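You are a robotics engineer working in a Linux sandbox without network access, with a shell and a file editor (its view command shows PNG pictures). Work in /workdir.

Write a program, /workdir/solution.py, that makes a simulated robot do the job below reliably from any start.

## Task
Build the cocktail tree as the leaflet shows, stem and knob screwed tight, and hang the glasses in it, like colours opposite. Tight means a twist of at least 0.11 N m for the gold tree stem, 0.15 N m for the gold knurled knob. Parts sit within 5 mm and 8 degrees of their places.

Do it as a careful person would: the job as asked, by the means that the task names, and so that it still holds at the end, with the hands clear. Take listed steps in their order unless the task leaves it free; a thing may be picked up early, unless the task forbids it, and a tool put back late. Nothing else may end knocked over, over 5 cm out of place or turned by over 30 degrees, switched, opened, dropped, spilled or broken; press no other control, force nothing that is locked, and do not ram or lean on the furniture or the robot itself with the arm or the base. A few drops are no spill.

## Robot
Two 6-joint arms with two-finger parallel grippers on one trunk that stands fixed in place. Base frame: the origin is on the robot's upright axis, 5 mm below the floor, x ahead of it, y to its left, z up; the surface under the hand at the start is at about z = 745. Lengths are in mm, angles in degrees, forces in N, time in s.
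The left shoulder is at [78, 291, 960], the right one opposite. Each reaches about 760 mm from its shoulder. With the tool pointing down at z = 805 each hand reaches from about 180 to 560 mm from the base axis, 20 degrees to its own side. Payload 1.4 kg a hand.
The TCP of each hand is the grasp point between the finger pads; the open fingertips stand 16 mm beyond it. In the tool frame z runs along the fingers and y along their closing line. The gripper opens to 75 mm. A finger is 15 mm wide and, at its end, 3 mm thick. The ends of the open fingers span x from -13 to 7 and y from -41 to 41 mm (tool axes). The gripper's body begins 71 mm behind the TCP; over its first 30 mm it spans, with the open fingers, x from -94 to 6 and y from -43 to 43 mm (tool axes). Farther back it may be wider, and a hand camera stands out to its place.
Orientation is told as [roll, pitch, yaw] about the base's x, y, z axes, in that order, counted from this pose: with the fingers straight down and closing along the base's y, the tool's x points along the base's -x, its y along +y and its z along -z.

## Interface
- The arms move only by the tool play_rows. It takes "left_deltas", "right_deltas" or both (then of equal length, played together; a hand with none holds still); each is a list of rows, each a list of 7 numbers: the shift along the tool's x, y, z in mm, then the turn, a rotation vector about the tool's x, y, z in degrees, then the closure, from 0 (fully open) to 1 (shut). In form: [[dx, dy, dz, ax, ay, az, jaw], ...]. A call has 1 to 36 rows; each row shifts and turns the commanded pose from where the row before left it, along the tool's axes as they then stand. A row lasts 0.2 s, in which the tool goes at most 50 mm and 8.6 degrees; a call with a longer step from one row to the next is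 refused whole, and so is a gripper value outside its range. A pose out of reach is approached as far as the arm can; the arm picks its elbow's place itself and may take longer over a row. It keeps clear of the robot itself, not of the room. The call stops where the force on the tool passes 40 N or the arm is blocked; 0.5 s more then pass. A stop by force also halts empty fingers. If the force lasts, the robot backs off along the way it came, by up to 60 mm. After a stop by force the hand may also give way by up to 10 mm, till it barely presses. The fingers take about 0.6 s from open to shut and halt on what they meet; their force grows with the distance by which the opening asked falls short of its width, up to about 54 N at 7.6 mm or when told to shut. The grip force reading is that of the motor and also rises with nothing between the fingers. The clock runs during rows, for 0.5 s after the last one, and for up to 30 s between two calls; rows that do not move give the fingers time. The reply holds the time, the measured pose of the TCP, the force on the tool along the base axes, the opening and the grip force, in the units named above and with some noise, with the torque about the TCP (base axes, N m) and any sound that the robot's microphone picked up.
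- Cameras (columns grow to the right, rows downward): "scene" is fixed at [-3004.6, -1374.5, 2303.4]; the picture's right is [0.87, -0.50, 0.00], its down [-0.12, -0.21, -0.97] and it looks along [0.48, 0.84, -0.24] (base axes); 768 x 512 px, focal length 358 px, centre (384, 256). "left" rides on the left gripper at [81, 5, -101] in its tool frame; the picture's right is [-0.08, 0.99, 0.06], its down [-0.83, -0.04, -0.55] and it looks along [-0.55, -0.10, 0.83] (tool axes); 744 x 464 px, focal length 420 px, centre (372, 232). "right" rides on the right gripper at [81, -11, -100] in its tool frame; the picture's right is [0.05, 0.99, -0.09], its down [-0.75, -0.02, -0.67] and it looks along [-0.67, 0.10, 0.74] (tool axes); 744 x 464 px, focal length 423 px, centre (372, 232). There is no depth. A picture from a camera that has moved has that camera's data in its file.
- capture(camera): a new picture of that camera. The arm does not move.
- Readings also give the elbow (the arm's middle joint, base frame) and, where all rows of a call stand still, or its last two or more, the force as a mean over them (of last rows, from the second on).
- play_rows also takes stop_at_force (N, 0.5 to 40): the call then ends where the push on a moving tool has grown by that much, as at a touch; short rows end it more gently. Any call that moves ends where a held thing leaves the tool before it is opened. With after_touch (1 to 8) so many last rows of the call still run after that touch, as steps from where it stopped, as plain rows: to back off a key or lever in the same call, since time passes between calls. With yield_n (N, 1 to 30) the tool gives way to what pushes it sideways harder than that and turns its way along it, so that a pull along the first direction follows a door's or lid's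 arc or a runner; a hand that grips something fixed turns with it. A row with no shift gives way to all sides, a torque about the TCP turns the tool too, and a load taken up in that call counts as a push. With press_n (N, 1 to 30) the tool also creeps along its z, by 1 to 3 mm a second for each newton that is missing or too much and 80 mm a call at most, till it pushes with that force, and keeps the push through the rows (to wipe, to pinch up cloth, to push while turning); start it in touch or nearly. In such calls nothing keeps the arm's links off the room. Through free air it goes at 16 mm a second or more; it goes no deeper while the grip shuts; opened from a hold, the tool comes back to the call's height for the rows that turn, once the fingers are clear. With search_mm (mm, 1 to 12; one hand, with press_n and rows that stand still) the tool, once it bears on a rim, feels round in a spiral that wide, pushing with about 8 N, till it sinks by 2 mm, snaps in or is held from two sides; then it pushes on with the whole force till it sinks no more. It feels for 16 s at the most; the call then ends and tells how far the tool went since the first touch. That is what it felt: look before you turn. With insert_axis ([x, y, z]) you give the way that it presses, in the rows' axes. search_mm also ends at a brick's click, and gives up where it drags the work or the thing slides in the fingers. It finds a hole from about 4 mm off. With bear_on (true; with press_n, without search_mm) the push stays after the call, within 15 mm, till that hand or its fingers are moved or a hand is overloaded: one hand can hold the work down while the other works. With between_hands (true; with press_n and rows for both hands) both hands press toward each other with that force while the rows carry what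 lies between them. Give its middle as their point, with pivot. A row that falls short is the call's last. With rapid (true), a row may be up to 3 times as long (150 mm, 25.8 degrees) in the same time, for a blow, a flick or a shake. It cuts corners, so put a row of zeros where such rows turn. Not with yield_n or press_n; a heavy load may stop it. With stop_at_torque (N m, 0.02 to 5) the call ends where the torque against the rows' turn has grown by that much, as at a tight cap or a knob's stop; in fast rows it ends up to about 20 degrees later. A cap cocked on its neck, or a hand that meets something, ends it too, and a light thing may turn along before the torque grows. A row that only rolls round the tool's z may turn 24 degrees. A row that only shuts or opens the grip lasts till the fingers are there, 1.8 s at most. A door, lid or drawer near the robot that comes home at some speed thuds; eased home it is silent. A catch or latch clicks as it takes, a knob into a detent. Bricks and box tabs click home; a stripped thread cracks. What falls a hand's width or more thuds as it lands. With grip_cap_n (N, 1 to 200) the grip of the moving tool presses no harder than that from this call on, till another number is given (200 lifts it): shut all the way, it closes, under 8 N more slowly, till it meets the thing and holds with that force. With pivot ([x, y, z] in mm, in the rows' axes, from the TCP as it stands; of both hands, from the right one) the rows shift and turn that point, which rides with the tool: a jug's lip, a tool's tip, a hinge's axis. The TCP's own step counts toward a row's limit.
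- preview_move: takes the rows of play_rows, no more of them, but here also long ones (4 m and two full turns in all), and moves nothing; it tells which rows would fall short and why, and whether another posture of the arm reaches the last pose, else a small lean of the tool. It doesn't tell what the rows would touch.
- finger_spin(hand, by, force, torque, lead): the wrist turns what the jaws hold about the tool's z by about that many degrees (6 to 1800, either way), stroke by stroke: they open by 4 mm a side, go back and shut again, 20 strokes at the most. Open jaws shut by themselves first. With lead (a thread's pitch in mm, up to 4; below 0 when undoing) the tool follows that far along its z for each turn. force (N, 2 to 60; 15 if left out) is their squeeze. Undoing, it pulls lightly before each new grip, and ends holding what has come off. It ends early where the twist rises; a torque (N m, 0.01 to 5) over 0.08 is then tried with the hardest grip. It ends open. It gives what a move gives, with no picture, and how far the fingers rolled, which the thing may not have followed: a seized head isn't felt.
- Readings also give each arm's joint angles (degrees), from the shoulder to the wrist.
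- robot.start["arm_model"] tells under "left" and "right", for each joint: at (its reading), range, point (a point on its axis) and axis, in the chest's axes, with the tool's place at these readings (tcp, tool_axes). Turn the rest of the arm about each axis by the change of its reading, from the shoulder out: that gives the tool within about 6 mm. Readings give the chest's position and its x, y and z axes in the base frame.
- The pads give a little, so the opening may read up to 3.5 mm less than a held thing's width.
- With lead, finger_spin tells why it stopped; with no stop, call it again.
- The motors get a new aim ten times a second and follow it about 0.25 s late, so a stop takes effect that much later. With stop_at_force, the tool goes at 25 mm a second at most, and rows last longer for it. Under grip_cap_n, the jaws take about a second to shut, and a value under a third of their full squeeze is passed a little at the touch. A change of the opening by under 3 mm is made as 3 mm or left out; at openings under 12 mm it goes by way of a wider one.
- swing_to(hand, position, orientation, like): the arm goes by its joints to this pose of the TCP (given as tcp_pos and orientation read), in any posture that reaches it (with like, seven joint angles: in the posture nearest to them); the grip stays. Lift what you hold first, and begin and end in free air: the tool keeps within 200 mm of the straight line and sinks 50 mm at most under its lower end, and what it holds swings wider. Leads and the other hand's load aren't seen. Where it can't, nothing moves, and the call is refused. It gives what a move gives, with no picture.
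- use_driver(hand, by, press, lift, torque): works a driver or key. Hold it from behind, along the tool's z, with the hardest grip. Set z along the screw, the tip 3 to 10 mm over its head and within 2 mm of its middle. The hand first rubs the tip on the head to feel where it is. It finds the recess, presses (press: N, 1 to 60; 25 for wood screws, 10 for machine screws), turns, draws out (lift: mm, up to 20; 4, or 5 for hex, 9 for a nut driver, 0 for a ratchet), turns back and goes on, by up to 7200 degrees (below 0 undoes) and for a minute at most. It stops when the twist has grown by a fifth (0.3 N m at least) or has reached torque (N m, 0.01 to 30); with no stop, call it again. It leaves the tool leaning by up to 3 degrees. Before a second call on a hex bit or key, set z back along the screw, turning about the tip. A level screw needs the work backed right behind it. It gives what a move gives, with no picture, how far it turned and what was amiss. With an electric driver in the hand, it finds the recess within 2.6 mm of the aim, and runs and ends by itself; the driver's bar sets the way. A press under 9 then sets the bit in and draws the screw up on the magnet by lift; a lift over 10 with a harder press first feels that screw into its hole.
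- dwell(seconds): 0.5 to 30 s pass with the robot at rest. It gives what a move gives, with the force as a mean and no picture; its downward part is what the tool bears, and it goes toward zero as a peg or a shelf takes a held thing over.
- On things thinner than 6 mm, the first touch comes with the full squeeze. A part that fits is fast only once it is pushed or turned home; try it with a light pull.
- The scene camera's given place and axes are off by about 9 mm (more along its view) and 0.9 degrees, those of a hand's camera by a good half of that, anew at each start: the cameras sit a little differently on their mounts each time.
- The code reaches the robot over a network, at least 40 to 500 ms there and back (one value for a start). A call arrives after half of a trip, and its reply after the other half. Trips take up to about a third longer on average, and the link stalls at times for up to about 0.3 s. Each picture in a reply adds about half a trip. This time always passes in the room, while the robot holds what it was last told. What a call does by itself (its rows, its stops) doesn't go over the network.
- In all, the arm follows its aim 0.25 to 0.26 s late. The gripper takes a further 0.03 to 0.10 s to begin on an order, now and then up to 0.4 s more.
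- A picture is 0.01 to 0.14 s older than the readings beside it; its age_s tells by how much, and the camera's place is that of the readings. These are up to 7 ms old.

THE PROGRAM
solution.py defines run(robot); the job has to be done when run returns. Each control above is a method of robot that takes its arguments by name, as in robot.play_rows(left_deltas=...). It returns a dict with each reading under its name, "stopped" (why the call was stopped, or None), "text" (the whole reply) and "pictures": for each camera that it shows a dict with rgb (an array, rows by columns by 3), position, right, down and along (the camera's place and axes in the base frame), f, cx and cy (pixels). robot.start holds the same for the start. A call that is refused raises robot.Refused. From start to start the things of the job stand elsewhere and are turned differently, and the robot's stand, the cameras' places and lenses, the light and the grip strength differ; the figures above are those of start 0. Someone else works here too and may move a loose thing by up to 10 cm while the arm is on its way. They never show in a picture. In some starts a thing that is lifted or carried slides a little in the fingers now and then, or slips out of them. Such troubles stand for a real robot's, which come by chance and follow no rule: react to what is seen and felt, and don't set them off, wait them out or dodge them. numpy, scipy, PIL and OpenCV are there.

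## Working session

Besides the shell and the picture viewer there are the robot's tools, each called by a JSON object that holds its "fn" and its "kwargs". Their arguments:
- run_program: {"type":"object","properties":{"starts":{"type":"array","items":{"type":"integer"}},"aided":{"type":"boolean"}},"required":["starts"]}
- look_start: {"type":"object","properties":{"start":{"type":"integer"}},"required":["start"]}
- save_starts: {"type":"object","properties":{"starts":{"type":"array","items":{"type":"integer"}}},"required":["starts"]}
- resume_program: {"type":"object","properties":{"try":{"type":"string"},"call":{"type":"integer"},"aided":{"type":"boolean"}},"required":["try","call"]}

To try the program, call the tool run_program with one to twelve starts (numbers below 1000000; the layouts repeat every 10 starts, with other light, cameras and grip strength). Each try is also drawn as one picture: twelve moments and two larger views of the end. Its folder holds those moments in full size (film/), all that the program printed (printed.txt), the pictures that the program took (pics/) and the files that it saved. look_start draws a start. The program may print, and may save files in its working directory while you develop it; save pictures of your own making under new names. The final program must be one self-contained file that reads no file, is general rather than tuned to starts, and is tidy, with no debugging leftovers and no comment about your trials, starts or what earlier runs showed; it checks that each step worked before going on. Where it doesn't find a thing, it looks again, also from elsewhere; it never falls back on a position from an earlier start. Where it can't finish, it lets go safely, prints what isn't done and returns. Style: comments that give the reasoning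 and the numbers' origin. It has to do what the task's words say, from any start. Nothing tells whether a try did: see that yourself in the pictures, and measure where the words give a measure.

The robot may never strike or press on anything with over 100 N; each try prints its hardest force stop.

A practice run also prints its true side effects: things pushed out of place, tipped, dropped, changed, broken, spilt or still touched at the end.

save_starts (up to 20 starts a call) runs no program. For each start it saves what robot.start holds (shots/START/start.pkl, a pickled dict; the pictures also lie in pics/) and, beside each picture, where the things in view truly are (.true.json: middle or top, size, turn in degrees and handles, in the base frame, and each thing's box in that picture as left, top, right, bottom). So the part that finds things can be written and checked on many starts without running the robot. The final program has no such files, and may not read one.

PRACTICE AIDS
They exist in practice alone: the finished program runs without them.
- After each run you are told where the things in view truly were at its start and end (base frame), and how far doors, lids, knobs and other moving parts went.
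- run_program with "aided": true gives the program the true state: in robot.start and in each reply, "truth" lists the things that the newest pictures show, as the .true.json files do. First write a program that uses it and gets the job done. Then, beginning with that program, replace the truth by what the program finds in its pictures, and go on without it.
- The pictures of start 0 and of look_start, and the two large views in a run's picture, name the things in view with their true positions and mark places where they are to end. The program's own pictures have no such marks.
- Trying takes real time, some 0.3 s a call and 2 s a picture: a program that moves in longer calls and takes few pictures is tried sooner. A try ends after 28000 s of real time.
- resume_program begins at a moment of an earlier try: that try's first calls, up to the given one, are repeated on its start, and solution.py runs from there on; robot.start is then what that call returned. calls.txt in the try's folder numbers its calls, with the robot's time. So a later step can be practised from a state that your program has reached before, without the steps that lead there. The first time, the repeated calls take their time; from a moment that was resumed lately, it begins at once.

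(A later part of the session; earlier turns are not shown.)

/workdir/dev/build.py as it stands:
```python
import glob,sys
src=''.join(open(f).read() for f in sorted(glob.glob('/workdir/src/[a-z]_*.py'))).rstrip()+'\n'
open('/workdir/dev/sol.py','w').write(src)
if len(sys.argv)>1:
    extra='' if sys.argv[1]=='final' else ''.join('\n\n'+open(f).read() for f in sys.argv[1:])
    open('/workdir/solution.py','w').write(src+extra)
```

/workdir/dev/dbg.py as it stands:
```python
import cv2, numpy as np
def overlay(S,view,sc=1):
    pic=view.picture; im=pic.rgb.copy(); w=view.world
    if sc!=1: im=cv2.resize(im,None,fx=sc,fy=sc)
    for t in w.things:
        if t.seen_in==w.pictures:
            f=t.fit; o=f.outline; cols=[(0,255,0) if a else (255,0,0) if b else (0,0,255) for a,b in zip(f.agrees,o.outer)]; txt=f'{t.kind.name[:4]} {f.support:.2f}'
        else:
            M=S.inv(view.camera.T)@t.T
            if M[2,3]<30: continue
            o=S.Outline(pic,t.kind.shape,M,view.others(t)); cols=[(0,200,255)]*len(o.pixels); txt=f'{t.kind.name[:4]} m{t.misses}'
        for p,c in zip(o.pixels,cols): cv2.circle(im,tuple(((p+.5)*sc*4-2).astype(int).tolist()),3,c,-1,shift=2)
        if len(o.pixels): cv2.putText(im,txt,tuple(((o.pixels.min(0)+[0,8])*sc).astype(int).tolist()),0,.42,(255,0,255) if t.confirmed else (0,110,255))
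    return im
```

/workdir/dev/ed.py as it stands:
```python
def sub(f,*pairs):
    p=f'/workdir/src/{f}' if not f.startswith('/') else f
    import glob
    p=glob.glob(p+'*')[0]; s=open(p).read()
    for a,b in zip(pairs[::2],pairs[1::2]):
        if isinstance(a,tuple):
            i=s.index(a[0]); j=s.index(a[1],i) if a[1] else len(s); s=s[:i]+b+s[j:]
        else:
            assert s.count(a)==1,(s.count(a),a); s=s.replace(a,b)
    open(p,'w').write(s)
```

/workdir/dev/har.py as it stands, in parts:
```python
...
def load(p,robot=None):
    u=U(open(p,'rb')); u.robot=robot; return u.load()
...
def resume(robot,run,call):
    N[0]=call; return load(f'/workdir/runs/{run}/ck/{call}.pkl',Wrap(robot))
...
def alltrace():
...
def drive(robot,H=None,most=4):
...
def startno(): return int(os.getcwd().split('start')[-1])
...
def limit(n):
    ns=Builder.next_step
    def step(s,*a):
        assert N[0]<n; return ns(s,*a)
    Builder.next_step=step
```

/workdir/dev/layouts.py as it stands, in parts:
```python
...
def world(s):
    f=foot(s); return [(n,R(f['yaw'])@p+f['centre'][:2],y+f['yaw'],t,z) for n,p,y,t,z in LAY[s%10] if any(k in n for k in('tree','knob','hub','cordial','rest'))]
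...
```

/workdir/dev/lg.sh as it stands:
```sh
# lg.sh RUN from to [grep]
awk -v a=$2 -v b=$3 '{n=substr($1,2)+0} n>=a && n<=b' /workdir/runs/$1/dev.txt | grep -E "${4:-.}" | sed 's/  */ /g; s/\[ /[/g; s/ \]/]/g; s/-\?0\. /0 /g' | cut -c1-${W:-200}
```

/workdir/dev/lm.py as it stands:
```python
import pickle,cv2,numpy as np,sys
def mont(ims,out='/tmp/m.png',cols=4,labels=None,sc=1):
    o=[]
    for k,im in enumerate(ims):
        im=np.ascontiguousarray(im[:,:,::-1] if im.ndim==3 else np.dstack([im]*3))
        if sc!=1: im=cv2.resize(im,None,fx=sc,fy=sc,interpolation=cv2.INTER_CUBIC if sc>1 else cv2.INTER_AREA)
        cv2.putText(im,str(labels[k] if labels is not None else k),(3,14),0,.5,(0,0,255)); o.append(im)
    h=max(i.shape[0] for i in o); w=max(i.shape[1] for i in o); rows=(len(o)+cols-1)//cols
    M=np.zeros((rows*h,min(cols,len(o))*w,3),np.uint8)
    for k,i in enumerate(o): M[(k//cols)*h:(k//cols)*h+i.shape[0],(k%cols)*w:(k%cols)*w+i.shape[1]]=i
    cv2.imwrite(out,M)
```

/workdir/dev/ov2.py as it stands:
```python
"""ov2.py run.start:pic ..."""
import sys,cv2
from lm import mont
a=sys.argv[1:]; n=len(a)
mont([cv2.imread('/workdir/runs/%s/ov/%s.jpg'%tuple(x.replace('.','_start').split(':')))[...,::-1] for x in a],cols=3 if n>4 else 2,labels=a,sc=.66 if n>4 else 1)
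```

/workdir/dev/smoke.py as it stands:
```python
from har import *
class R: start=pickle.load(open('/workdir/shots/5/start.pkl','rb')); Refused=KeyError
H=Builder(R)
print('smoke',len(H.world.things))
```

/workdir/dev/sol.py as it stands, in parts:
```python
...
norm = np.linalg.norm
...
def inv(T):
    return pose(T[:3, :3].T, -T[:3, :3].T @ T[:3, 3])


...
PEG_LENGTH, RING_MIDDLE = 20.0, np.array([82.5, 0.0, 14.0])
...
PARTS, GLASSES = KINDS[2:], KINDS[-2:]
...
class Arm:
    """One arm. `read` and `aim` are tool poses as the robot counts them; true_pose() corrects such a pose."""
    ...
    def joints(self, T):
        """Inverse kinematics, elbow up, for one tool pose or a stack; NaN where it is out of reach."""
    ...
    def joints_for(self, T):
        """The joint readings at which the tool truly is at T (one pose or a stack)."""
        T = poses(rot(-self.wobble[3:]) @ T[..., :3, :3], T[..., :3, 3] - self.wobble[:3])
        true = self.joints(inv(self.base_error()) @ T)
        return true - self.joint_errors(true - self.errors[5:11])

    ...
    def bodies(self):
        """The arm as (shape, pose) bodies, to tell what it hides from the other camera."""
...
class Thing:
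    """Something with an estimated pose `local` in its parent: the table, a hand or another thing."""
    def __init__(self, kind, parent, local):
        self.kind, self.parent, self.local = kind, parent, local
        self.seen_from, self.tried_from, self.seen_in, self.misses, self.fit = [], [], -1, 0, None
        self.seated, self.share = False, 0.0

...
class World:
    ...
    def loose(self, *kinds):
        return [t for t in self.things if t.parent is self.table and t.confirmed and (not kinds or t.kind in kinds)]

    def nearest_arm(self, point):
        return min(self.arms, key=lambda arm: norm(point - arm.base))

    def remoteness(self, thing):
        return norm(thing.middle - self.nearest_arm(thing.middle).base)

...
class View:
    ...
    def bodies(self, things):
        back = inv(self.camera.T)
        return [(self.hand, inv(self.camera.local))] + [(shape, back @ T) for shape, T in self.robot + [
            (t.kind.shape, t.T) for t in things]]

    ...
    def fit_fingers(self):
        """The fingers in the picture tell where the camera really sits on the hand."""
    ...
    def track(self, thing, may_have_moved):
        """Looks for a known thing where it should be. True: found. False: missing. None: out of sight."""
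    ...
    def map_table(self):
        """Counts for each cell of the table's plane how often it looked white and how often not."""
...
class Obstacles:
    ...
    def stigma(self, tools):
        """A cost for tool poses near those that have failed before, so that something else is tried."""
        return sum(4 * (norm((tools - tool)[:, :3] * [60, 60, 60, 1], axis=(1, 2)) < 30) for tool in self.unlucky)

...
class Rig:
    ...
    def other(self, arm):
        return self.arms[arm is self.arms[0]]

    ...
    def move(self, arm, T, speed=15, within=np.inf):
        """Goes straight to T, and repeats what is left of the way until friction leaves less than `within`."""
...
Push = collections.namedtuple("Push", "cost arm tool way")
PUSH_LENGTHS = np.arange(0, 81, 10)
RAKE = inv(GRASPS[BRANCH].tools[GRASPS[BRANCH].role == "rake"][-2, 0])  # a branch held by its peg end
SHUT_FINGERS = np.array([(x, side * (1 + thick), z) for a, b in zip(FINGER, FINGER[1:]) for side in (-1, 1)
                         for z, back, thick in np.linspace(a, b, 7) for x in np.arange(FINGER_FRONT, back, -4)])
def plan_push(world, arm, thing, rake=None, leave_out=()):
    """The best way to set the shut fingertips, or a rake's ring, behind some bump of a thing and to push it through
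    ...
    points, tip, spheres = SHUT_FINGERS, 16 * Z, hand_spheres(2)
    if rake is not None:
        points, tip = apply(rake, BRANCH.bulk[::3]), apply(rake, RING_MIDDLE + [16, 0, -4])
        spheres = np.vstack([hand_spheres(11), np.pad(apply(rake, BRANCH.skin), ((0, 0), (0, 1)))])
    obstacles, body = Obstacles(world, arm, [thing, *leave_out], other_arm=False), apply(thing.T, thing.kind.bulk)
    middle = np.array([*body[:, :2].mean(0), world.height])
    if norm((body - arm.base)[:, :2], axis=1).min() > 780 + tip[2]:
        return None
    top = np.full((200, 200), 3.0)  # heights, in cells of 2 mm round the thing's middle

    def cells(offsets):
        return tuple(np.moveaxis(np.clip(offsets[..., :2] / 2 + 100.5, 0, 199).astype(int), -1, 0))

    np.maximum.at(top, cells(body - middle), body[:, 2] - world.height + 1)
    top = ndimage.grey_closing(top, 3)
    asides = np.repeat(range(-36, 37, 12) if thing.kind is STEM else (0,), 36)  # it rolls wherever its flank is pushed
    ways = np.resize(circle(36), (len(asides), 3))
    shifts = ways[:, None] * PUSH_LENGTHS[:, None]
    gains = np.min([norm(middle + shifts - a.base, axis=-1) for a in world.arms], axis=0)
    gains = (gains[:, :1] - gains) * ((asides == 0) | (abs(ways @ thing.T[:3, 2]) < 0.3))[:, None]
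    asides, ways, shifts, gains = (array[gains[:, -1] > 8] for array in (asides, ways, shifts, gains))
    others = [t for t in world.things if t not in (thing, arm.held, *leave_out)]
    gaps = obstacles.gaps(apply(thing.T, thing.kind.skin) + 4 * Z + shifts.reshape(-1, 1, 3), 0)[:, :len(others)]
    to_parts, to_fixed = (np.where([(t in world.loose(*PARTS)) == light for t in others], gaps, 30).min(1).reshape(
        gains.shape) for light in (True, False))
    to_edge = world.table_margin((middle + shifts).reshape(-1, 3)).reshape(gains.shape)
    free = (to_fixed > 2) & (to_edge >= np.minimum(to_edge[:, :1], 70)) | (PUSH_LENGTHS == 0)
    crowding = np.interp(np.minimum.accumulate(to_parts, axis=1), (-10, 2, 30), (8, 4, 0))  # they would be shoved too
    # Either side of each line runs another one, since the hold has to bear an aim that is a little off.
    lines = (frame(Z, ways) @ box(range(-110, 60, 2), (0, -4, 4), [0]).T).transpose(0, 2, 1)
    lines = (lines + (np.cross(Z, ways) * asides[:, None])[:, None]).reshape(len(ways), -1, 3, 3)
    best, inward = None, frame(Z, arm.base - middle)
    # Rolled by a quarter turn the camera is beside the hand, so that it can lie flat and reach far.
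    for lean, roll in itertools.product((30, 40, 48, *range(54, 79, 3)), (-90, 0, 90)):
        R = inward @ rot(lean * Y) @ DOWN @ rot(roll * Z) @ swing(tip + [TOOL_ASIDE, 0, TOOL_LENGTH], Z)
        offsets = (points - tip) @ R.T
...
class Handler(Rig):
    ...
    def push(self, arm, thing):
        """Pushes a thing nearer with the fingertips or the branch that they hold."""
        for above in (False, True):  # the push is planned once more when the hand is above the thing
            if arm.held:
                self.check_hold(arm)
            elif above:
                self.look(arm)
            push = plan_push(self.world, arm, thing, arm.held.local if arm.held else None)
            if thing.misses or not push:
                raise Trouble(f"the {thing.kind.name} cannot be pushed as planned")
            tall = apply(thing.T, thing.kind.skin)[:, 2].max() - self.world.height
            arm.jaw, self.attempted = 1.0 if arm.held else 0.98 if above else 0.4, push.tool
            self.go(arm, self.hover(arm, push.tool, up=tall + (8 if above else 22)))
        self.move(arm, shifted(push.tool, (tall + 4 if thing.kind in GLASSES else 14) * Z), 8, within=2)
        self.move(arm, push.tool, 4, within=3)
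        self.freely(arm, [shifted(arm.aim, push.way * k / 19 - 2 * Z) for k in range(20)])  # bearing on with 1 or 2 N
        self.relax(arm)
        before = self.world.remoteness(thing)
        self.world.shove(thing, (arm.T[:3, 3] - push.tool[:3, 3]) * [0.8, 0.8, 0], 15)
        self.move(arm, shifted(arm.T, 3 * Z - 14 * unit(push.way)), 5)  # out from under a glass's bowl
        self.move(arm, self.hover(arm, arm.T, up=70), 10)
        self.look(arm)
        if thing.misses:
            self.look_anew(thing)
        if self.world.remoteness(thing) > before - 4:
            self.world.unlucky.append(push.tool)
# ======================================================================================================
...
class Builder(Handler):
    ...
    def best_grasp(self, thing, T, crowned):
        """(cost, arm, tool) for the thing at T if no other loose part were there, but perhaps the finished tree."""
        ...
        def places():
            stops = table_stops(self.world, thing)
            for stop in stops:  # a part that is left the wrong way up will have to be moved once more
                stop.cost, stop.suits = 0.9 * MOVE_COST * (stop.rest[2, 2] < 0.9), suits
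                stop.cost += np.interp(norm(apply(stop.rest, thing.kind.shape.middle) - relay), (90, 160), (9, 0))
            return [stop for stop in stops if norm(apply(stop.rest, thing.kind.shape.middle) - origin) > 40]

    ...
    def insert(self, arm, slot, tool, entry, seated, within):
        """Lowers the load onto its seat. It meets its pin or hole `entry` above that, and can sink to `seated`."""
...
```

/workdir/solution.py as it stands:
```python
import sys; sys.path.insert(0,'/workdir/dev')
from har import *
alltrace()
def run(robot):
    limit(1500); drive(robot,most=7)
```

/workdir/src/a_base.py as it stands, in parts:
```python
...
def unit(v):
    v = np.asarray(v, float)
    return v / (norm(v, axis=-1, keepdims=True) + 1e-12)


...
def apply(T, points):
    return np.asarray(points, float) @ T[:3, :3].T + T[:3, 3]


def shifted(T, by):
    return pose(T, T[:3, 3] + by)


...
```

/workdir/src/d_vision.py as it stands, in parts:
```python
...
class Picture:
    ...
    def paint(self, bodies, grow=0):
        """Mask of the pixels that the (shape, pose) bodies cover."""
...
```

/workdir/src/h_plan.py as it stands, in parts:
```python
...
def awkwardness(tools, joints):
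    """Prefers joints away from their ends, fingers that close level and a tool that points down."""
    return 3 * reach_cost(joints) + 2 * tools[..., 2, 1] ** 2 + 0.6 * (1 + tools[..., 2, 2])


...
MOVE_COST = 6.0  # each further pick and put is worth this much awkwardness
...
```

```bash
cd /workdir/dev; cp -r ../src src_046; cat > e1.py <<'E'
from ed import sub
sub('f_','''            if thing is arm.held or view.track(thing, True) is False:
                thing.misses += 1
        view.map_table()
''','''            if thing is arm.held or view.track(thing, True) is False:
                thing.misses += not arm.dazzled
        if not arm.dazzled:
            view.map_table()
''','''        view.fit_fingers()
        order''','''        # The black fingers show as 30 to 80. A camera that shows them pale loses the glasses and the table's edge.
        arm.dazzled = bool(np.median(view.picture.bright[view.picture.paint(view.bodies([])[:1]) > 0]) > 110)
        view.fit_fingers()
        order''')
sub('e_','''        self.pictured_at, self.whites, self.idle_twists, self.held = self.joints(self.read), [], [], None
''','''        self.pictured_at, self.whites, self.dazzled = self.joints(self.read), [], False
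        self.idle_twists, self.held = [], None
''')
sub('i_','costs.append(0.7 * (i + k))','costs.append(0.7 * (i + k) + 12 * arm.dazzled)')
sub('h_','found = awkwardness(tools, joints).mean(0) + obstacles.stigma(tools)','found = awkwardness(tools, joints).mean(0) + obstacles.stigma(tools) + MOVE_COST * arm.dazzled',
'''MOVE_COST = 6.0  # each further pick and put is worth this much awkwardness


''','''
''','FINGER_ROOM = 7.0  # each finger passes the part at this distance\n','FINGER_ROOM = 7.0  # each finger passes the part at this distance\nMOVE_COST = 6.0  # each further pick and put is worth this much awkwardness\n')
sub('j_','(30, 0, 0, 2, 12, 1000)) for arm in self.arms]','(30, 0, 0, 2, 12, 1000)) + 20 * arm.dazzled for arm in self.arms]')
E
python3 e1.py; python3 build.py; grep -n -B6 -A2 '^class Stop' ../src/h_plan.py;  W=190 bash lg.sh 046_start172 247 257;  W=190 bash lg.sh 046_start172 166 193 | grep -v '>>'; W=190 bash lg.sh 046_start162 194 202
```

```text
161-
162-# ======================================================================================================
163-# Getting a part into the right hand the right way round, if need be by way of the table
164-# ======================================================================================================
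165-
166-
167:class Stop:
168-    """A pose in which a part is let go, and the one in which it then comes to rest."""
169-
[247 435] l 36 [450.2 681. 14.3 -65.3 24.8 64.5] 1.0 -> [533.8 889.8 975.9] [83.7 0 -40.5] F [-3.3 -2.9 0.2] t -0.01 w 11.0 54.2 
[248 436] l 5 [-0.5 -102.3 10.3 8. 0 0.3] 1.0 -> [529.5 887.7 878.1] [76.2 0.4 -40.5] F [-5.8 -4.8 1.2] t -0.01 w 11.0 53.9 
[249 436] PIC 59 l 0.2s 3 HELD bran[-0.1 -0.2 0.3 0 -0.1 -0.1] s0.96/0.74
[250 439] l 3 [-0.5 -13.3 3.3 -0.2 0 0.] 1.0 -> [528.5 887.7 862.1] [76. 0.4 -40.5] F [-5.9 -8.6 2.6] t 0.04 w 11.0 54.0 
[251 440] l 4 [-1.2 -25.3 8.4 -1.4 0.1 0.2] 1.0 -> [530.6 890.1 834.7] [77.1 0.6 -40.5] F [3.9 4.8 -3.9] t -0.02 w 11.0 53.9 
[252 442] l 4 [-0.9 -12.9 2.4 -0.2 0.1 -0.] 1.0 -> [531.2 890.1 824.4] [77.8 0.5 -40.6] F [4.4 5.5 -2.1] t 0.03 w 11.0 53.3 
[253 446] l 20 [78.7 -5.7 -13.5 0 0 0.] 1.0 -> [467. 926.5 817.7] [78.1 0.3 -40.7] F [-2. -2.3 0.9] t 0.04 w 11.0 54.3 
[254 447] l 1 [-4.1 -8.3 0.4 0.9 -0.5 -0.3] 1.0 -> [467.6 925.9 818.1] [78.2 0.2 -40.7] F [2.1 4.1 -0.1] t -0.01 w 11.0 54.3 
[255 448] l 3 [-13.8 3.5 2.1 0 0 0.] 1.0 -> [477.2 919.7 818.6] [78. 0.4 -40.7] F [1.2 2.4 -0.8] t -0.04 w 11.0 54.4 
[256 450] l 7 [-0.4 68. -15. 0 0 0.] 1.0 -> [477.5 918.1 875.7] [76.8 0.3 -40.8] F [-0.2 1.3 -1.9] t 0.0 w 11.0 53.5 
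[257 450] PIC 60 l 1.0s 3 HELD bran[-0.1 -0.1 0.1 0 0 0.] s0.88/0.68; bran[45.5 -6.1 -10.1 -176.5 -32.8 0.1] s1.00/1.00
[257 450] CHECKPOINT 
[257 450] >> set_aside branch[530.1 953.2 857.2]
[257 450] >> fetch branch[530.1 953.2 857.2] 
[257 450] >> put_down left stop[570.2 20 767.4][0.2 0 1.] 
[166 262] l 16 [-28.9 -31.4 192.7 16.7 -33.8 -93.8] 0.4 -> [723.5 666. 850.3] [-77.8 -3.1 131.9] F [-6.8 -4.1 1.4] t 0.01 w 44.0 0.2 
[167 262] PIC 39 l 0.1s 1 
[168 265] l 3 [1.1 16.1 3.9 -0.2 -0.1 0.1] 0.98 -> [722.8 667.4 832.2] [-77.4 -3. 132.5] F [0.2 -0.1 -0.6] t 0.01 w 19.9 0.2 
[169 267] l 4 [4.6 30.5 7.2 0 0.3 0.1] 0.98 -> [725. 664.6 800.5] [-77.3 -2.9 131.9] F [-2.2 -0.9 0.9] t -0.02 w 2.0 0.1 
[170 268] l 4 [0.1 13.4 3.9 0.1 -0.3 0.] 0.98 -> [726.3 666.8 790.7] [-78.1 -2.7 132.1] F [-1.5 -0.2 0.7] t -0.04 w 2.0 0.1 
[171 269] l 2 [0.4 4.4 -0.6 -0.7 -0.1 0.3] 0.98 -> [726.3 666.4 790.4] [-78.5 -2.6 132.2] F [-1.6 0 1.3] t -0.01 w 1.9 0.0 
[172 270] l 2 [0.1 4. -0.4 -1.1 -0.1 0.4] 0.98 -> [726.5 665.6 791.2] [-78.2 -2.8 132.2] F [7.9 4.7 -3.4] t -0.05 w 1.9 0.0 
[173 271] l 2 [-0.6 4.8 0.3 -0.8 0 0.2] 0.98 -> [726.5 666.1 790.7] [-77.8 -2.8 132.2] F [4.1 3.1 -0.8] t -0.01 w 1.9 0.1 
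[174 273] l 3 [-0.2 -26.5 -3.7 2.5 0.5 -0.9] 0.98 -> [724. 664. 789.9] [-76.9 -2.9 131.9] F [-8.8 -4.4 2.7] t 0.03 w 2.0 0.0 
[174 273] ## TROUBLE the left hand was held up by something ['draw_nearer:2234', 'push:2053', 'move:1397']
[175 275] r {'seconds': 2} -> [301.9 -364.1 1107.4] [-0.2 -39.6 -14.5] F [0.1 0.7 -0.3] t 0.0 w 75.0 0.1 
[175 275] CHECKPOINT 
[176 281] l 19 [-50.6 -52.3 -209.4 -22.7 28.5 88.1] 0.0 -> [587.7 553.9 936.7] [-1. -37.6 40.2] F [-10.9 -4.1 -3.8] t -0.06 w 75.0 0.0 
[177 281] PIC 40 l 0.2s 3 bran[-3.1 -5.8 0 0 0 1.8] s0.95/0.95
[177 281] CHECKPOINT 
[178 283] l 6 [1.2 114.3 -6.1 18.3 -0.4 23.9] 0.0 -> [531.1 652.9 938.2] [-1.4 -38.3 10.9] F [8.5 7.6 2.7] t 0.08 w 75.0 0.0 
[179 283] PIC 41 l 0.1s 2 
[180 301] l 14 [-81.4 7.7 199.6 -30.4 -23.1 84.1] 0.4 -> [718.8 662.8 850.5] [77.5 -2.8 -74.5] F [-7.7 -3.3 3.4] t -0.05 w 44.0 0.2 
[181 301] PIC 42 l 0.1s 1 
[182 304] l 3 [11.1 -12.3 7.8 -0.1 -0.2 -0.] 0.98 -> [722.8 671.3 835.] [77.8 -2.9 -74.8] F [-5.8 -3.3 0.] t 0.07 w 19.9 0.1 
[183 306] l 5 [3.1 -33.1 7.2 0.4 0.2 0.1] 0.98 -> [720.5 673.4 797.6] [77. -2.9 -74.5] F [-4.2 -1.9 2.] t 0.03 w 2.0 0.1 
[184 307] l 1 [-1.4 3.6 0.6 -0.4 -0.1 0.1] 0.98 -> [721.7 673.8 800.9] [77.6 -2.7 -74.5] F [8.4 5.4 -3.4] t 0.02 w 2.0 0.1 
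[185 308] l 4 [-0.5 -13.6 3.4 0.2 -0.1 -0.1] 0.98 -> [723. 673.5 791.] [77.9 -2.7 -74.6] F [-2.7 -0.8 1.9] t 0.0 w 2.0 0.0 
[186 309] l 2 [-0.3 -4.2 0.1 0.5 0 -0.1] 0.98 -> [722.8 672.6 790.2] [78.3 -2.6 -74.6] F [-1. -1.3 1.5] t 0.01 w 2.0 0.0 
[187 310] l 1 [0.5 -3.3 0.3 0.9 -0.1 -0.2] 0.98 -> [721.1 675.3 789.6] [77.7 -2.3 -74.5] F [-8.2 -5. 4.5] t 0.06 w 1.9 0.0 
[188 311] l 1 [-2.6 -2.6 1.2 0.3 -0.2 -0.5] 0.98 -> [724.1 672.7 791.9] [77.5 -2.8 -74.6] F [6.5 3.7 -2.] t -0.04 w 1.9 0.1 
[189 316] l 20 [-45.5 -21. -62.4 0 0 0.] 0.98 -> [674.3 612.3 787.6] [78. -2.4 -74.7] F [2.4 1.2 1.] t -0.01 w 1.9 0.0 
[190 317] l 2 [3.3 14.7 -0.2 -2.4 0.4 1.1] 0.98 -> [673.4 612.7 788.9] [78.1 -2.3 -74.6] F [-0.1 0.4 0.4] t -0.04 w 2.0 0.2 
[191 318] l 3 [7.9 5.8 10.4 0 0 -0.] 0.98 -> [683.2 621.4 794.9] [78.4 -2.2 -74.5] F [-3.5 -2.3 2.6] t 0.02 w 2.0 0.1 
[192 320] l 7 [-3.5 68. -14.8 0 0 0.] 0.98 -> [682.6 621.7 857.7] [77.9 -2.3 -74.5] F [6.7 2.3 -3.2] t 0.06 w 2.0 0.1 
[193 320] PIC 43 l 0.1s 1 bran[-9.9 -5.8 0 0 0 0.1] s0.97/0.93
[193 320] CHECKPOINT 
[194 368] PIC 51 r 0.2s 3 HELD bran[0 -0.1 -0.2 -0.1 0.2 -0.] s0.72/0.62
[195 373] r 3 [-34.2 -12.1 -2.6 3. -0.1 -0.2] 1.0 -> [768.2 -156. 867.9] [72.1 0 -79.8] F [1.7 0.9 -1.2] t -0.01 w 11.2 54.2 
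[196 375] r 4 [-0.8 -25.4 9.4 -0.6 0.3 -0.3] 1.0 -> [769.2 -157. 841.8] [72. -0.3 -79.3] F [1.3 0.1 1.6] t 0.03 w 11.2 54.0 
[197 376] r 4 [0.3 -14.1 5. -0.7 -0.1 0.2] 1.0 -> [770.3 -157.7 826.9] [72.4 -0.3 -79.3] F [-3.1 -1. 0.5] t 0.01 w 11.2 53.8 
[198 381] r 20 [75.5 -9. -25. 0 0 0.] 1.0 -> [734.3 -93. 823.7] [73.5 -0.7 -79.9] F [2.5 0.7 -1.2] t 0.02 w 11.0 54.8 
[199 382] r 1 [-5.6 -4.9 2.5 0.5 -0.7 -0.3] 1.0 -> [735.1 -95.5 822.6] [73.4 -0.7 -80.1] F [-8.6 -1.9 3.6] t -0.02 w 11.0 54.4 
[200 384] r 3 [-13.1 4.1 4. 0 0 -0.] 1.0 -> [741.2 -104.7 823.9] [72.8 -0.6 -80.1] F [-2.7 -1. 1.4] t -0.01 w 11.0 53.6 
[201 386] r 7 [-1.2 66.7 -20 0 0 -0.] 1.0 -> [740.2 -106.8 883.1] [72. -0.6 -80.1] F [2.5 1.2 -2.] t -0.02 w 11.0 54.1 
[202 386] PIC 52 r 1.0s 3 HELD bran[0 -0.1 0 -0.2 0 0.1] s0.66/0.56; bran[27.7 -39.7 -17. -73.1 53.9 -25.1] s0.99/0.79
[202 386] CHECKPOINT 
[202 386] >> set_aside branch[803.4 -125.2 859.2]
[202 386] >> fetch branch[803.4 -125.2 859.2] 
[202 386] >> put_down right stop[576.8 -104.9 765.5][-0.2 0.6 0.8] 
```

```bash
cd /workdir/dev; python3 ov2.py 046.162:47 046.162:51 046.162:52 046.162:55;  W=190 bash lg.sh 046_start127 36 72
```

```text
[36 64] l 4 [-0.4 1.5 -37.9 0 0 0.] 0.67 -> [422.6 442.9 798.6] [2. 14.4 58.1] F [2.3 0.7 -1.2] t 0.03 w 25.2 0.1 
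[37 64] PIC 13 l 0.2s 2 
[37 64] CHECKPOINT 
[37 64] >> set_aside hub[518. 54.7 758.9]
[37 64] >> fetch hub[518. 54.7 758.9] 
[37 64] >> pick left hub[518. 54.7 758.9] 
[38 70] l 24 [-150.5 -304.5 50.2 11.6 -14.8 145.4] 0.07 -> [513.3 76.2 819.6] [0.8 -16.1 -86.7] F [-4.1 1.7 -0.1] t 0.06 w 69.7 0.0 
[39 70] PIC 14 l 0.3s 7 
[40 72] l 2 [-2.7 0.3 29.8 0.1 0.2 0.4] 0.07 -> [515. 64.5 793.6] [1.2 -16.3 -87.8] F [-8.6 4.5 0.3] t 0.0 w 69.7 0.1 
[41 73] l 3 [0 -0.3 22.8 0.3 0.4 -0.7] 0.07 -> [514.6 59.7 770.6] [0.2 -15.9 -87.2] F [-2.2 2.1 0.] t -0.01 w 69.7 0.0 
[42 74] l 1 [-1.7 0.5 -0.6 -0.6 0 -0.1] 0.07 -> [515.4 56.4 770.] [0.7 -16. -86.9] F [-2.1 0.4 -0.5] t -0.02 w 69.7 0.0 
[43 74] l 1 [1.3 -0.1 -2.1 0 0.1 0.2] 0.07 -> [515.8 57.4 770.4] [0.7 -15.8 -86.9] F [0.3 0.3 0.] t 0.0 w 69.7 0.1 
[44 75] l 1 [0.5 -0.5 -1.4 0 -0.1 0.2] 0.07 -> [515.7 57.8 770.3] [0.7 -15.8 -86.8] F [-0.9 0.3 -0.5] t -0.02 w 69.7 0.0 
[45 77] l 2 [0 0 0 0 0 0.] 1.0 {'grip_cap_n': 25} -> [514.7 58.9 771.] [0.7 -15.7 -87.2] F [-2.2 1.3 -0.8] t 0.02 w 55.9 26.2 
[46 78] l 4 [-7.8 0.6 -28.8 0 0 0.] 1.0 -> [512.7 59.5 793.9] [0 -15.4 -87.1] F [-0.8 0.7 -2.] t -0.01 w 55.9 26.0 
[47 78] PIC 15 l 0.3s 5 HELD hub[-0.6 0 -0.2 -0.2 0.1 -0.2] s0.89/0.70
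[47 78] >> put_down left stop[460 620 746.2][0 0 1.] 
[48 84] l 25 [475.3 363.2 -121.1 -27.2 6.4 -80.2] 1.0 -> [451.1 617.3 799.8] [1.9 -15.6 -2.6] F [-2.1 -1. 0.] t 0.03 w 55.9 25.2 
[49 84] PIC 16 l 0.3s 4 HELD hub[1.1 0.1 1.7 0 -0.3 0.1] s0.95/0.76
[49 84] ## TROUBLE the place for the hub is no longer free ['set_aside:2180', 'put_down:1988']
[50 87] r {'seconds': 2} -> [304.7 -363.6 1107.1] [0 -39.8 -14.6] F [1.4 0.2 0.1] t 0.0 w 74.9 0.2 
[50 87] CHECKPOINT 
[50 87] >> set_aside hub[459. 619.7 788.]
[50 87] >> fetch hub[459. 619.7 788.] 
[50 87] >> put_down left stop[440 560 745.7][0 0 1.] 
[51 89] l 4 [16.2 -61. -7.5 0.1 0.4 0.] 1.0 -> [430.4 556.8 792.8] [1. -14.7 -2.7] F [1. 2.6 -0.3] t -0.01 w 55.9 25.8 
[52 89] PIC 17 l 0.3s 4 HELD hub[-0.2 0 0.7 0 -0.3 0.] s0.92/0.73
[53 90] l 2 [2.9 1.1 15.4 -1.1 -0.5 -0.1] 1.0 -> [433.4 559.1 784.6] [2.6 -15.6 -2.7] F [-1. -0.2 2.4] t -0.08 w 55.9 25.6 
[54 91] l 1 [3.5 -0.8 6.4 0.5 0.4 -0.] 1.0 -> [431.3 558.6 775.6] [2.4 -15.3 -2.7] F [-2. -1.7 1.] t -0.01 w 55.9 24.8 
[55 92] l 3 [1.8 -0.2 7.9 0.3 0.1 -0.1] 1.0 -> [430.1 559.2 771.4] [2.2 -15.1 -2.5] F [3.7 2.1 -0.5] t -0.01 w 55.9 25.2 
[56 93] l 1 [0 0 0 0 0 0.] 0.07 -> [430.1 557.8 769.8] [2. -14.9 -2.5] F [-1.8 -0.6 0.3] t -0.01 w 69.9 0.2 
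[57 94] l 4 [1.3 0.9 -37.6 0 0.1 -0.] 0.07 -> [421.3 558.6 801.1] [2.3 -15.1 -2.5] F [2. 2. -1.1] t 0.04 w 69.9 0.0 
[58 94] PIC 18 l 0.3s 4 
[58 94] CHECKPOINT 
[58 94] >> draw_foot
[59 99] l 20 [-337.1 -421.9 145. 17.6 -41.6 22.1] 0.4 -> [661.7 62.8 826.6] [4.5 -54.1 -37.8] F [5.1 -2. 0.8] t -0.03 w 44.7 0.1 
[60 99] PIC 19 l 0.2s 4 
[61 101] l 3 [6.9 -1.1 29.6 0.3 1.3 -0.1] 0.71 -> [678.5 53.6 798.9] [3.7 -52.4 -37.2] F [-10.6 4.5 2.3] t -0.02 w 22.1 0.1 
[62 102] l 1 [-3.3 -1.6 -2.2 0.1 -0.4 0.2] 0.71 -> [676.5 53. 795.7] [3.7 -52.2 -37.3] F [-5.1 1.6 0.5] t -0.06 w 22.1 0.1 
[63 103] l 1 [-6.6 0.1 -3.1 0 -0.6 0.1] 0.71 -> [676. 51.8 800.3] [3.7 -52.5 -37.3] F [6.8 -2.4 -1.5] t -0.05 w 22.1 0.0 
[64 104] l 1 [-2.8 1.2 -0.4 0 -0.3 0.1] 0.71 -> [677.4 53. 801.4] [3.8 -52.5 -37.2] F [-7.1 2.3 -0.5] t 0.0 w 22.1 0.1 
[65 105] l 3 [-2.3 -1.3 21.9 0.1 -0.3 0.2] 0.71 -> [693.9 41.1 799.1] [4.3 -53.7 -38.2] F [-9. 4.1 1.1] t -0.02 w 22.1 0.1 
[66 106] l 2 [8. -0.7 4.2 -0.1 1. -0.3] 0.71 -> [693.8 40.4 792.9] [4. -52.8 -37.6] F [-4.1 2.5 0.9] t -0.03 w 22.1 0.1 
[67 106] l 1 [3.3 0.2 0.3 0 0 -0.1] 0.71 -> [695.9 39.6 793.6] [4.5 -53.9 -38.] F [8.8 -3.1 -0.6] t 0.02 w 22.1 0.1 
[68 107] l 1 [5.1 -0.3 -1. 0.2 1.1 -0.2] 0.71 -> [695.2 41. 793.2] [4.2 -53.7 -37.7] F [4.4 -2. 0.] t 0.02 w 22.1 0.0 
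[69 108] l 3 [-13.5 2. -25.7 -0.2 -1.9 0.5] 0.71 -> [676.9 49.6 802.2] [3.9 -52.6 -37.5] F [-3.7 1.5 0.5] t 0.01 w 22.1 0.0 
[69 108] ## TROUBLE the left hand was held up by something ['draw_foot:2269', 'approach:1922', 'move:1397']
[70 111] r {'seconds': 2} -> [304.7 -363.6 1107.1] [0 -39.8 -14.6] F [-0.8 -0.1 -0.5] t -0.01 w 74.9 0.1 
[70 111] CHECKPOINT 
[70 111] >> draw_foot
[71 114] l 10 [5. -13.7 -27.6 -25.3 1.2 -16.6] 0.4 -> [651.1 41.8 825.4] [4.6 -53.9 -8.4] F [4.5 -1.5 -0.7] t -0.04 w 45.0 0.1 
[72 114] PIC 20 l 0.1s 3 
```

View /tmp/m.png

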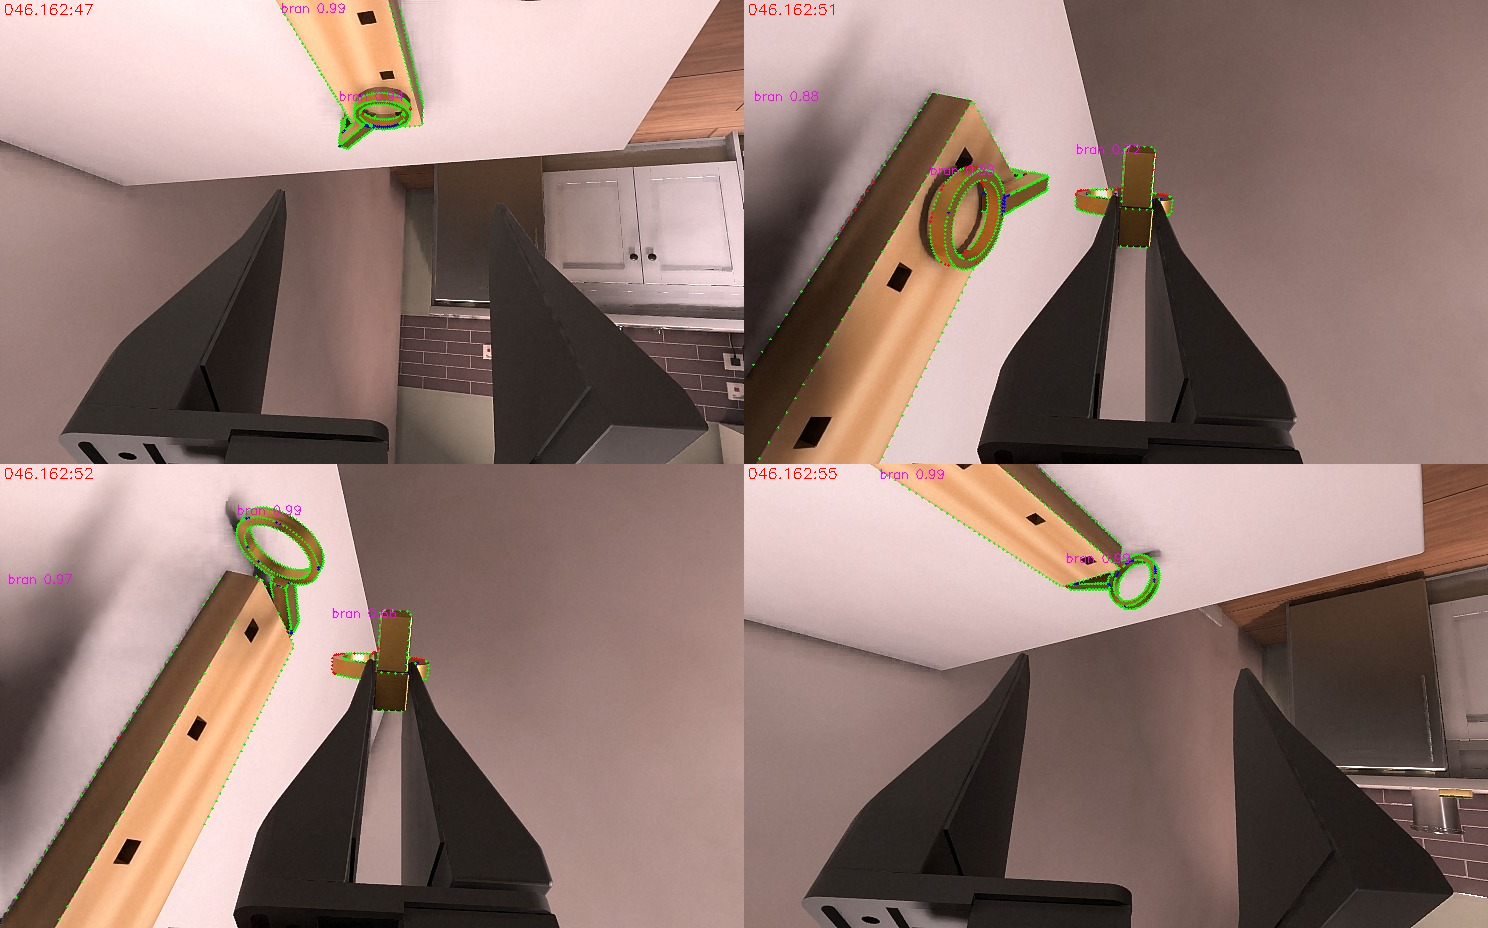

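```bash
cd /workdir/dev; cat > e1.py <<'E'
from ed import sub
sub('h_','''    top = np.full((200, 200), 3.0)  # heights, in cells of 2 mm round the thing's middle
''','''    # A part that lies across the rest would topple off if pushed sideways, and may take the rest along a little.
    props = [t for t in world.loose(REST) if (abs(apply(inv(t.T), body)) < REST.shape.points.max(0))[:, :2].all(1).any()]
    longest = min([REST_PLAY - t.strayed for t in props], default=np.inf)
    top = np.full((200, 200), 27.0 if props else 3.0)  # heights, in cells of 2 mm round the thing's middle
''','''    asides, ways, shifts, gains = (array[gains[:, -1] > 8] for array in (asides, ways, shifts, gains))
    others = [t for t in world.things if t not in (thing, arm.held, *leave_out)]
    gaps = obstacles.gaps(apply(thing.T, thing.kind.skin) + 4 * Z + shifts.reshape(-1, 1, 3), 0)[:, :len(others)]
    to_parts, to_fixed = (np.where([(t in world.loose(*PARTS)) == light for t in others], gaps, 30).min(1).reshape(
        gains.shape) for light in (True, False))
''','''    asides, ways, shifts, gains = (a[gains[:, -1] > (70 if props else 8)] for a in (asides, ways, shifts, gains))
    light = np.array([t in world.loose(*PARTS) + props for t in world.things if t not in (thing, arm.held, *leave_out)])
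    gaps = obstacles.gaps(apply(thing.T, thing.kind.skin) + 4 * Z + shifts.reshape(-1, 1, 3), 0)[:, :len(light)]
    to_parts, to_fixed = (np.where(these, gaps, 30).min(1).reshape(gains.shape) for these in (light, ~light))
''','''    free = (to_fixed > 2) & (to_edge >= np.minimum(to_edge[:, :1], 70)) | (PUSH_LENGTHS == 0)
''','''    free = (to_fixed > 2) & (to_edge >= np.minimum(to_edge[:, :1], 70)) & (PUSH_LENGTHS <= longest)
    free[:, 0] = True
''','PUSH_LENGTHS = np.arange(0, 81, 10)\n','PUSH_LENGTHS = np.arange(0, 81, 10)\nREST_PLAY = 50  # the task allows this much, and the first 10 mm of a push only take up slack\n')
sub('f_','self.seated, self.share = False, 0.0','self.seated, self.share, self.strayed = False, 0.0, 0.0')
sub('i_','''        self.move(arm, push.tool, 4, within=3)
''','''        for _ in range(2):  # the second time takes up what friction has left, unless the hand has touched down
            self.move(arm, push.tool, 4)
''','''        before = self.world.remoteness(thing)
''','''        before, places = self.world.remoteness(thing), {t: t.middle for t in self.world.loose(REST)}
''','''        if self.world.remoteness(thing) > before - 4:
''','''        for other, place in places.items():
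            other.strayed += norm(other.middle - place)
        if self.world.remoteness(thing) > before - 4:
''')
E
python3 e1.py; python3 build.py; cat >> har.py <<'E'
Arm.dazzled=False; Thing.strayed=0.0
E
cat > t1.py <<'E'
from har import *
for f in ('046_start162/ck/179','046_start172/ck/208'):
    H=load(f'/workdir/runs/{f}.pkl'); w=H.world; t=max(w.loose(BRANCH),key=w.remoteness); arm=w.nearest_arm(t.middle)
    ring=apply(t.T,RING_MIDDLE); print(f,ring,norm((ring-arm.base)[:2]),w.height,w.loose(REST)[0].middle, t.T[:3,3])
    for rake in (None,RAKE):
        p=plan_push(w,arm,t,rake)
        if p: print(p.cost,p.way,apply(p.tool@(rake if rake is not None else np.eye(4)),RING_MIDDLE-4*Z if rake is not None else 16*Z),arm.joints_for(p.tool))
    T=t.T
    for d in range(0,110,10): print(d,round(H.best_grasp(t,shifted(T,d*unit((arm.base-ring)*[1,1,0])),False)[0],1),end='; ')
E
python3 t1.py
```

```text
046_start162/ck/179 [ 818.2 -170.7  783.3] 769.0653319781991 744.7833041569334 [ 761.7 -219.3  757. ] [ 900.1 -180.7  769.1]
2.064917324404234 [-47.  -17.1   0. ] [ 814.5 -191.2  785.1] [  9.1  86.1  36.7  -9.   75.8 -90.9]
0.4736618900355817 [-43.3 -25.    0. ] [ 859.9 -161.3  798. ] [ 10.7  80.3  55.8 -34.4  91.5  89.9]
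0 inf; 10 inf; 20 inf; 30 inf; 40 inf; 50 inf; 60 6.7; 70 5.1; 80 4.7; 90 4.6; 100 4.6; 046_start172/ck/208 [571.3 922.4 784.9] 805.4656188237997 746.7689924191301 [566.3 846.5 758.9] [635.7 973.9 770.6]
4.632213725791633 [-17.1 -47.    0. ] [578.6 914.2 804.8] [-49.7  76.9  61.  -35.2  88.9 -90.5]
0 inf; 10 inf; 20 inf; 30 inf; 40 inf; 50 inf; 60 inf; 70 inf; 80 inf; 90 inf; 100 5.6; 
```

```bash
cd /workdir/dev; python3 smoke.py; cat > ../solution.py <<'E'
import sys; sys.path.insert(0,'/workdir/dev')
from har import *
alltrace()
def run(robot):
    s=startno(); H=resume(robot,f'046_start{s}',{162:179,172:208}[s]); limit(N[0]+130); drive(robot,H,most=3)
E
```

```text
smoke 3
```

{"fn": "resume_program", "kwargs": {"try": "046_start162", "call": 179, "aided": true}}

```text
start 162: the program ran to its end; ended at 664 s after 132 calls; force stops 0; side effects: none; picture: runs/047_start162/film.png
truly, at the start (base frame, mm): marble tree foot middle [590.0, -507.0, 766.0], turned -148.0 degrees; walnut hub middle [453.0, -747.0, 758.0], turned -86.0 degrees; gold tree branch middle [842.0, -163.0, 766.0], turned 174.0 degrees; purple cordial glass middle [500.0, -670.0, 782.0], turned -30.0 degrees; gold tree branch middle [475.0, -224.0, 750.0], turned -144.0 degrees; pink cordial glass middle [344.0, -829.0, 782.0], turned -40.0 degrees; gold tree branch middle [438.0, -346.0, 750.0], turned -56.0 degrees; purple cordial glass middle [362.0, -637.0, 782.0], turned -18.0 degrees; gold tree branch middle [797.0, -448.0, 750.0], turned 9.0 degrees; pink cordial glass middle [295.0, -609.0, 782.0], turned 152.0 degrees; gold tree stem middle [270.0, -478.0, 764.0], turned 2.0 degrees; gold knurled knob middle [417.0, -485.0, 757.0], turned 29.0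 degrees
truly, at the end (base frame, mm): marble tree foot middle [394.0, -498.0, 766.0], turned -178.0 degrees; walnut hub middle [582.0, -412.0, 758.0], turned 1.0 degrees; gold tree branch middle [773.0, -188.0, 766.0], turned 141.0 degrees; purple cordial glass middle [346.0, -734.0, 782.0], turned -78.0 degrees; gold tree branch middle [475.0, -224.0, 750.0], turned -144.0 degrees; pink cordial glass middle [344.0, -829.0, 782.0], turned -40.0 degrees; gold tree branch middle [438.0, -346.0, 750.0], turned -56.0 degrees; purple cordial glass middle [577.0, -330.0, 782.0], turned -17.0 degrees; gold tree branch middle [616.0, -132.0, 750.0], turned 1.0 degrees; pink cordial glass middle [295.0, -609.0, 782.0], turned 152.0 degrees; gold tree stem middle [245.0, -538.0, 764.0], turned 1.0 degrees; gold knurled knob middle [265.0, -716.0, 757.0], turned -59.0 degrees; beech branch rest middle [754.0, -210.0, 757.0], turned -142.0 degrees
[311] END 0 pics 73 cpu 79
```

{"fn": "resume_program", "kwargs": {"try": "046_start172", "call": 208, "aided": true}}

```text
start 172: the program ran to its end; ended at 561 s after 126 calls; force stops 0; side effects: ct branch0 is still touched; picture: runs/048_start172/film.png
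truly, at the start (base frame, mm): marble tree foot middle [651.0, 516.0, 769.0], turned -103.0 degrees; walnut hub middle [724.0, 250.0, 762.0], turned -41.0 degrees; purple cordial glass middle [703.0, 337.0, 786.0], turned 15.0 degrees; gold tree branch middle [370.0, 635.0, 754.0], turned -99.0 degrees; pink cordial glass middle [705.0, 115.0, 786.0], turned 4.0 degrees; gold tree branch middle [430.0, 522.0, 754.0], turned -11.0 degrees; purple cordial glass middle [581.0, 263.0, 786.0], turned 27.0 degrees; gold tree branch middle [756.0, 705.0, 754.0], turned 54.0 degrees; pink cordial glass middle [515.0, 235.0, 786.0], turned -163.0 degrees; gold tree stem middle [404.0, 310.0, 768.0], turned 47.0 degrees; gold knurled knob middle [513.0, 410.0, 760.0], turned 74.0 degrees
truly, at the end (base frame, mm): marble tree foot middle [428.0, 444.0, 769.0], turned -116.0 degrees; walnut hub middle [374.0, 660.0, 762.0], turned -89.0 degrees; gold tree branch middle [540.0, 814.0, 780.0], turned -174.0 degrees; purple cordial glass middle [703.0, 337.0, 786.0], turned 15.0 degrees; gold tree branch middle [677.0, 219.0, 754.0], turned -150.0 degrees; pink cordial glass middle [705.0, 115.0, 786.0], turned 4.0 degrees; gold tree branch middle [436.0, 199.0, 754.0], turned -90.0 degrees; purple cordial glass middle [581.0, 263.0, 786.0], turned 27.0 degrees; gold tree branch middle [617.0, 20.0, 754.0], turned 0.0 degrees; pink cordial glass middle [515.0, 235.0, 786.0], turned -163.0 degrees; gold tree stem middle [357.0, 217.0, 767.0], turned -163.0 degrees; gold knurled knob middle [515.0, 160.0, 760.0], turned 150.0 degrees; beech branch rest middle [550.0, 842.0, 761.0], turned -97.0 degrees; wooden muddler middle [427.0, -362.0, 811.0], turned -80.0 degrees;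 small bitters bottle middle [474.0, -441.0, 794.0], turned -93.0 degrees; gold jigger middle [470.0, -515.0, 786.0], turned -93.0 degrees
331 Setback: there is no place to put the branch down.
332 Setback: there is no place to put the branch down.
333 Setback: there is no place to put the branch down.
[334] END 0 pics 77 cpu 33
```

```bash
cd /workdir/dev; for r in 047_start162 048_start172; do W=170 bash lg.sh $r 0 400 '>>|##|PIC|STOP' | grep -v 'fetch\|set_aside\|make_way\|look_anew' | grep -v 'PIC [0-9]* . [0-9.]*s [0-9]* $' | sed 's/HELD bran\[[^]]*\]/H/'; done
```

```text
[181 338] >> push right branch[848.6 -174.5 766.5]
[193 366] PIC 49 r 0.8s 3 bran[36.4 12.7 0.1 0 0 -0.] s0.59/0.54
[195 373] >> push right branch[847.4 -172.7 766.7]
[209 404] PIC 52 r 0.9s 2 bran[19.6 2. 1.1 0.2 0 -6.2] s0.81/0.63
[211 411] >> push right branch[839.7 -178.8 767.4]
[225 442] PIC 55 r 0.7s 2 bran[13.5 2.1 0 0 0 0.] s0.66/0.59
[227 448] >> push right branch[826.7 -187.3 767.6]
[240 479] PIC 58 r 0.8s 2 bran[30.5 22.6 0.1 0 0 4.2] s0.88/0.54
[242 485] >> push right branch[825.6 -184.6 767.8]
[254 515] PIC 61 r 0.8s 2 bran[-10.5 -29.7 -0.7 0.2 0.1 -18.6] s0.84/0.74
[256 521] >> push right branch[788.6 -194.9 768.1]
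[270 554] PIC 64 r 0.2s 3 bran[23.9 14.1 0 0 -0.1 0.] s0.95/0.80
[272 559] >> push right branch[787.8 -194.4 767.6]
[284 589] PIC 67 r 0.8s 3 bran[27.7 4. 0 0 0 -0.] s0.71/0.57
[286 595] >> push right branch[785.1 -191.2 767.5]
[298 627] PIC 70 r 1.0s 2 bran[17.4 -11.6 0.3 0.2 0.1 -12.3] s0.92/0.84
[300 634] >> push right branch[779.5 -196.5 767.2]
[311 663] PIC 73 r 0.2s 2 bran[24.9 11.2 0 0 0 -0.1] s0.74/0.42
[311 663] ## END 0 pics 73 cpu 79
[210 353] >> rake_in left branch[595. 941.3 768.]
[210 353] >> pick left branch[621.8 18.4 752.2] 
[220 369] PIC 50 l 0.2s 2 H s0.94/0.71
[220 369] >> push left branch[595. 941.3 768.]
[221 369] PIC 51 l 0.2s 2 H s0.94/0.71
[224 379] PIC 52 l 0.3s 3 H s0.94/0.74
[235 396] PIC 53 l 0.9s 4 H s0.98/0.75; bran[17. -29.3 -0.4 0 0 -21.5] s0.97/0.83
[235 396] >> push left branch[574.9 899. 767.7]
[236 396] PIC 54 l 0.3s 4 H s0.99/0.75
[238 399] PIC 55 l 0.3s 3 H s0.94/0.72
[249 415] PIC 56 l 0.4s 3 rest[-5.1 1.3 0 0 0 1.3] s0.95/0.73; H s0.96/0.74; bran[-6.6 -6.3 0.1 0 0 0.2] s0.99/0.84
[249 415] >> push left branch[559.7 861.3 767.9]
[250 415] PIC 57 l 0.3s 3 H s0.95/0.73
[252 418] PIC 58 l 0.6s 4 H s0.94/0.71
[262 434] PIC 59 l 0.6s 4 H s0.96/0.74; bran[13.4 11.3 -0.1 0 0 2.6] s0.97/0.84
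[262 434] >> push left branch[559.7 842. 767.8]
[263 434] PIC 60 l 0.3s 4 H s0.96/0.74
[265 438] PIC 61 l 0.3s 5 H s0.86/0.65
[275 453] PIC 62 l 1.0s 6 H s0.90/0.68; bran[24.9 -19.3 -0.6 0.1 0.1 -15.] s0.98/0.86
[275 453] >> put_down left stop[570.2 20 767.6][0.2 0 1.] 
[278 464] PIC 63 l 0.2s 2 H s0.90/0.69
[285 476] >> pick left branch[420.1 761.2 751.9] 
[295 488] PIC 67 l 0.3s 5 H s0.91/0.70
[295 488] >> put_down left stop[723.2 244.9 767.5][-0.2 -0.1 1.] 
[297 495] PIC 68 l 0.3s 4 H s0.93/0.83
[304 507] >> pick left knob[477.1 661.7 758.7] 
[315 518] PIC 72 l 0.3s 4 HELD knob[-0.2 0.2 0.4 -0.2 0 -0.4] s0.83/0.51
[315 518] >> put_down left stop[531.3 179.5 758.][-0.5 -0.9 0.] 
[317 525] PIC 73 l 1.8s 8 HELD knob[0.2 -0.1 -0.1 0 0.2 -0.] s0.80/0.50
[324 540] >> pick left branch[551.3 821.8 768.2] 
[331 549] PIC 77 l 0.5s 1 H unseen
[331 549] >> lay_down left
[331 549] ## TROUBLE there is no place to put the branch down ['lay_down:2044']
[332 553] >> lay_down left
[332 553] ## TROUBLE there is no place to put the branch down ['lay_down:2044']
[333 557] >> lay_down left
[333 557] ## TROUBLE there is no place to put the branch down ['lay_down:2044']
[334 561] ## END 0 pics 77 cpu 33
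```

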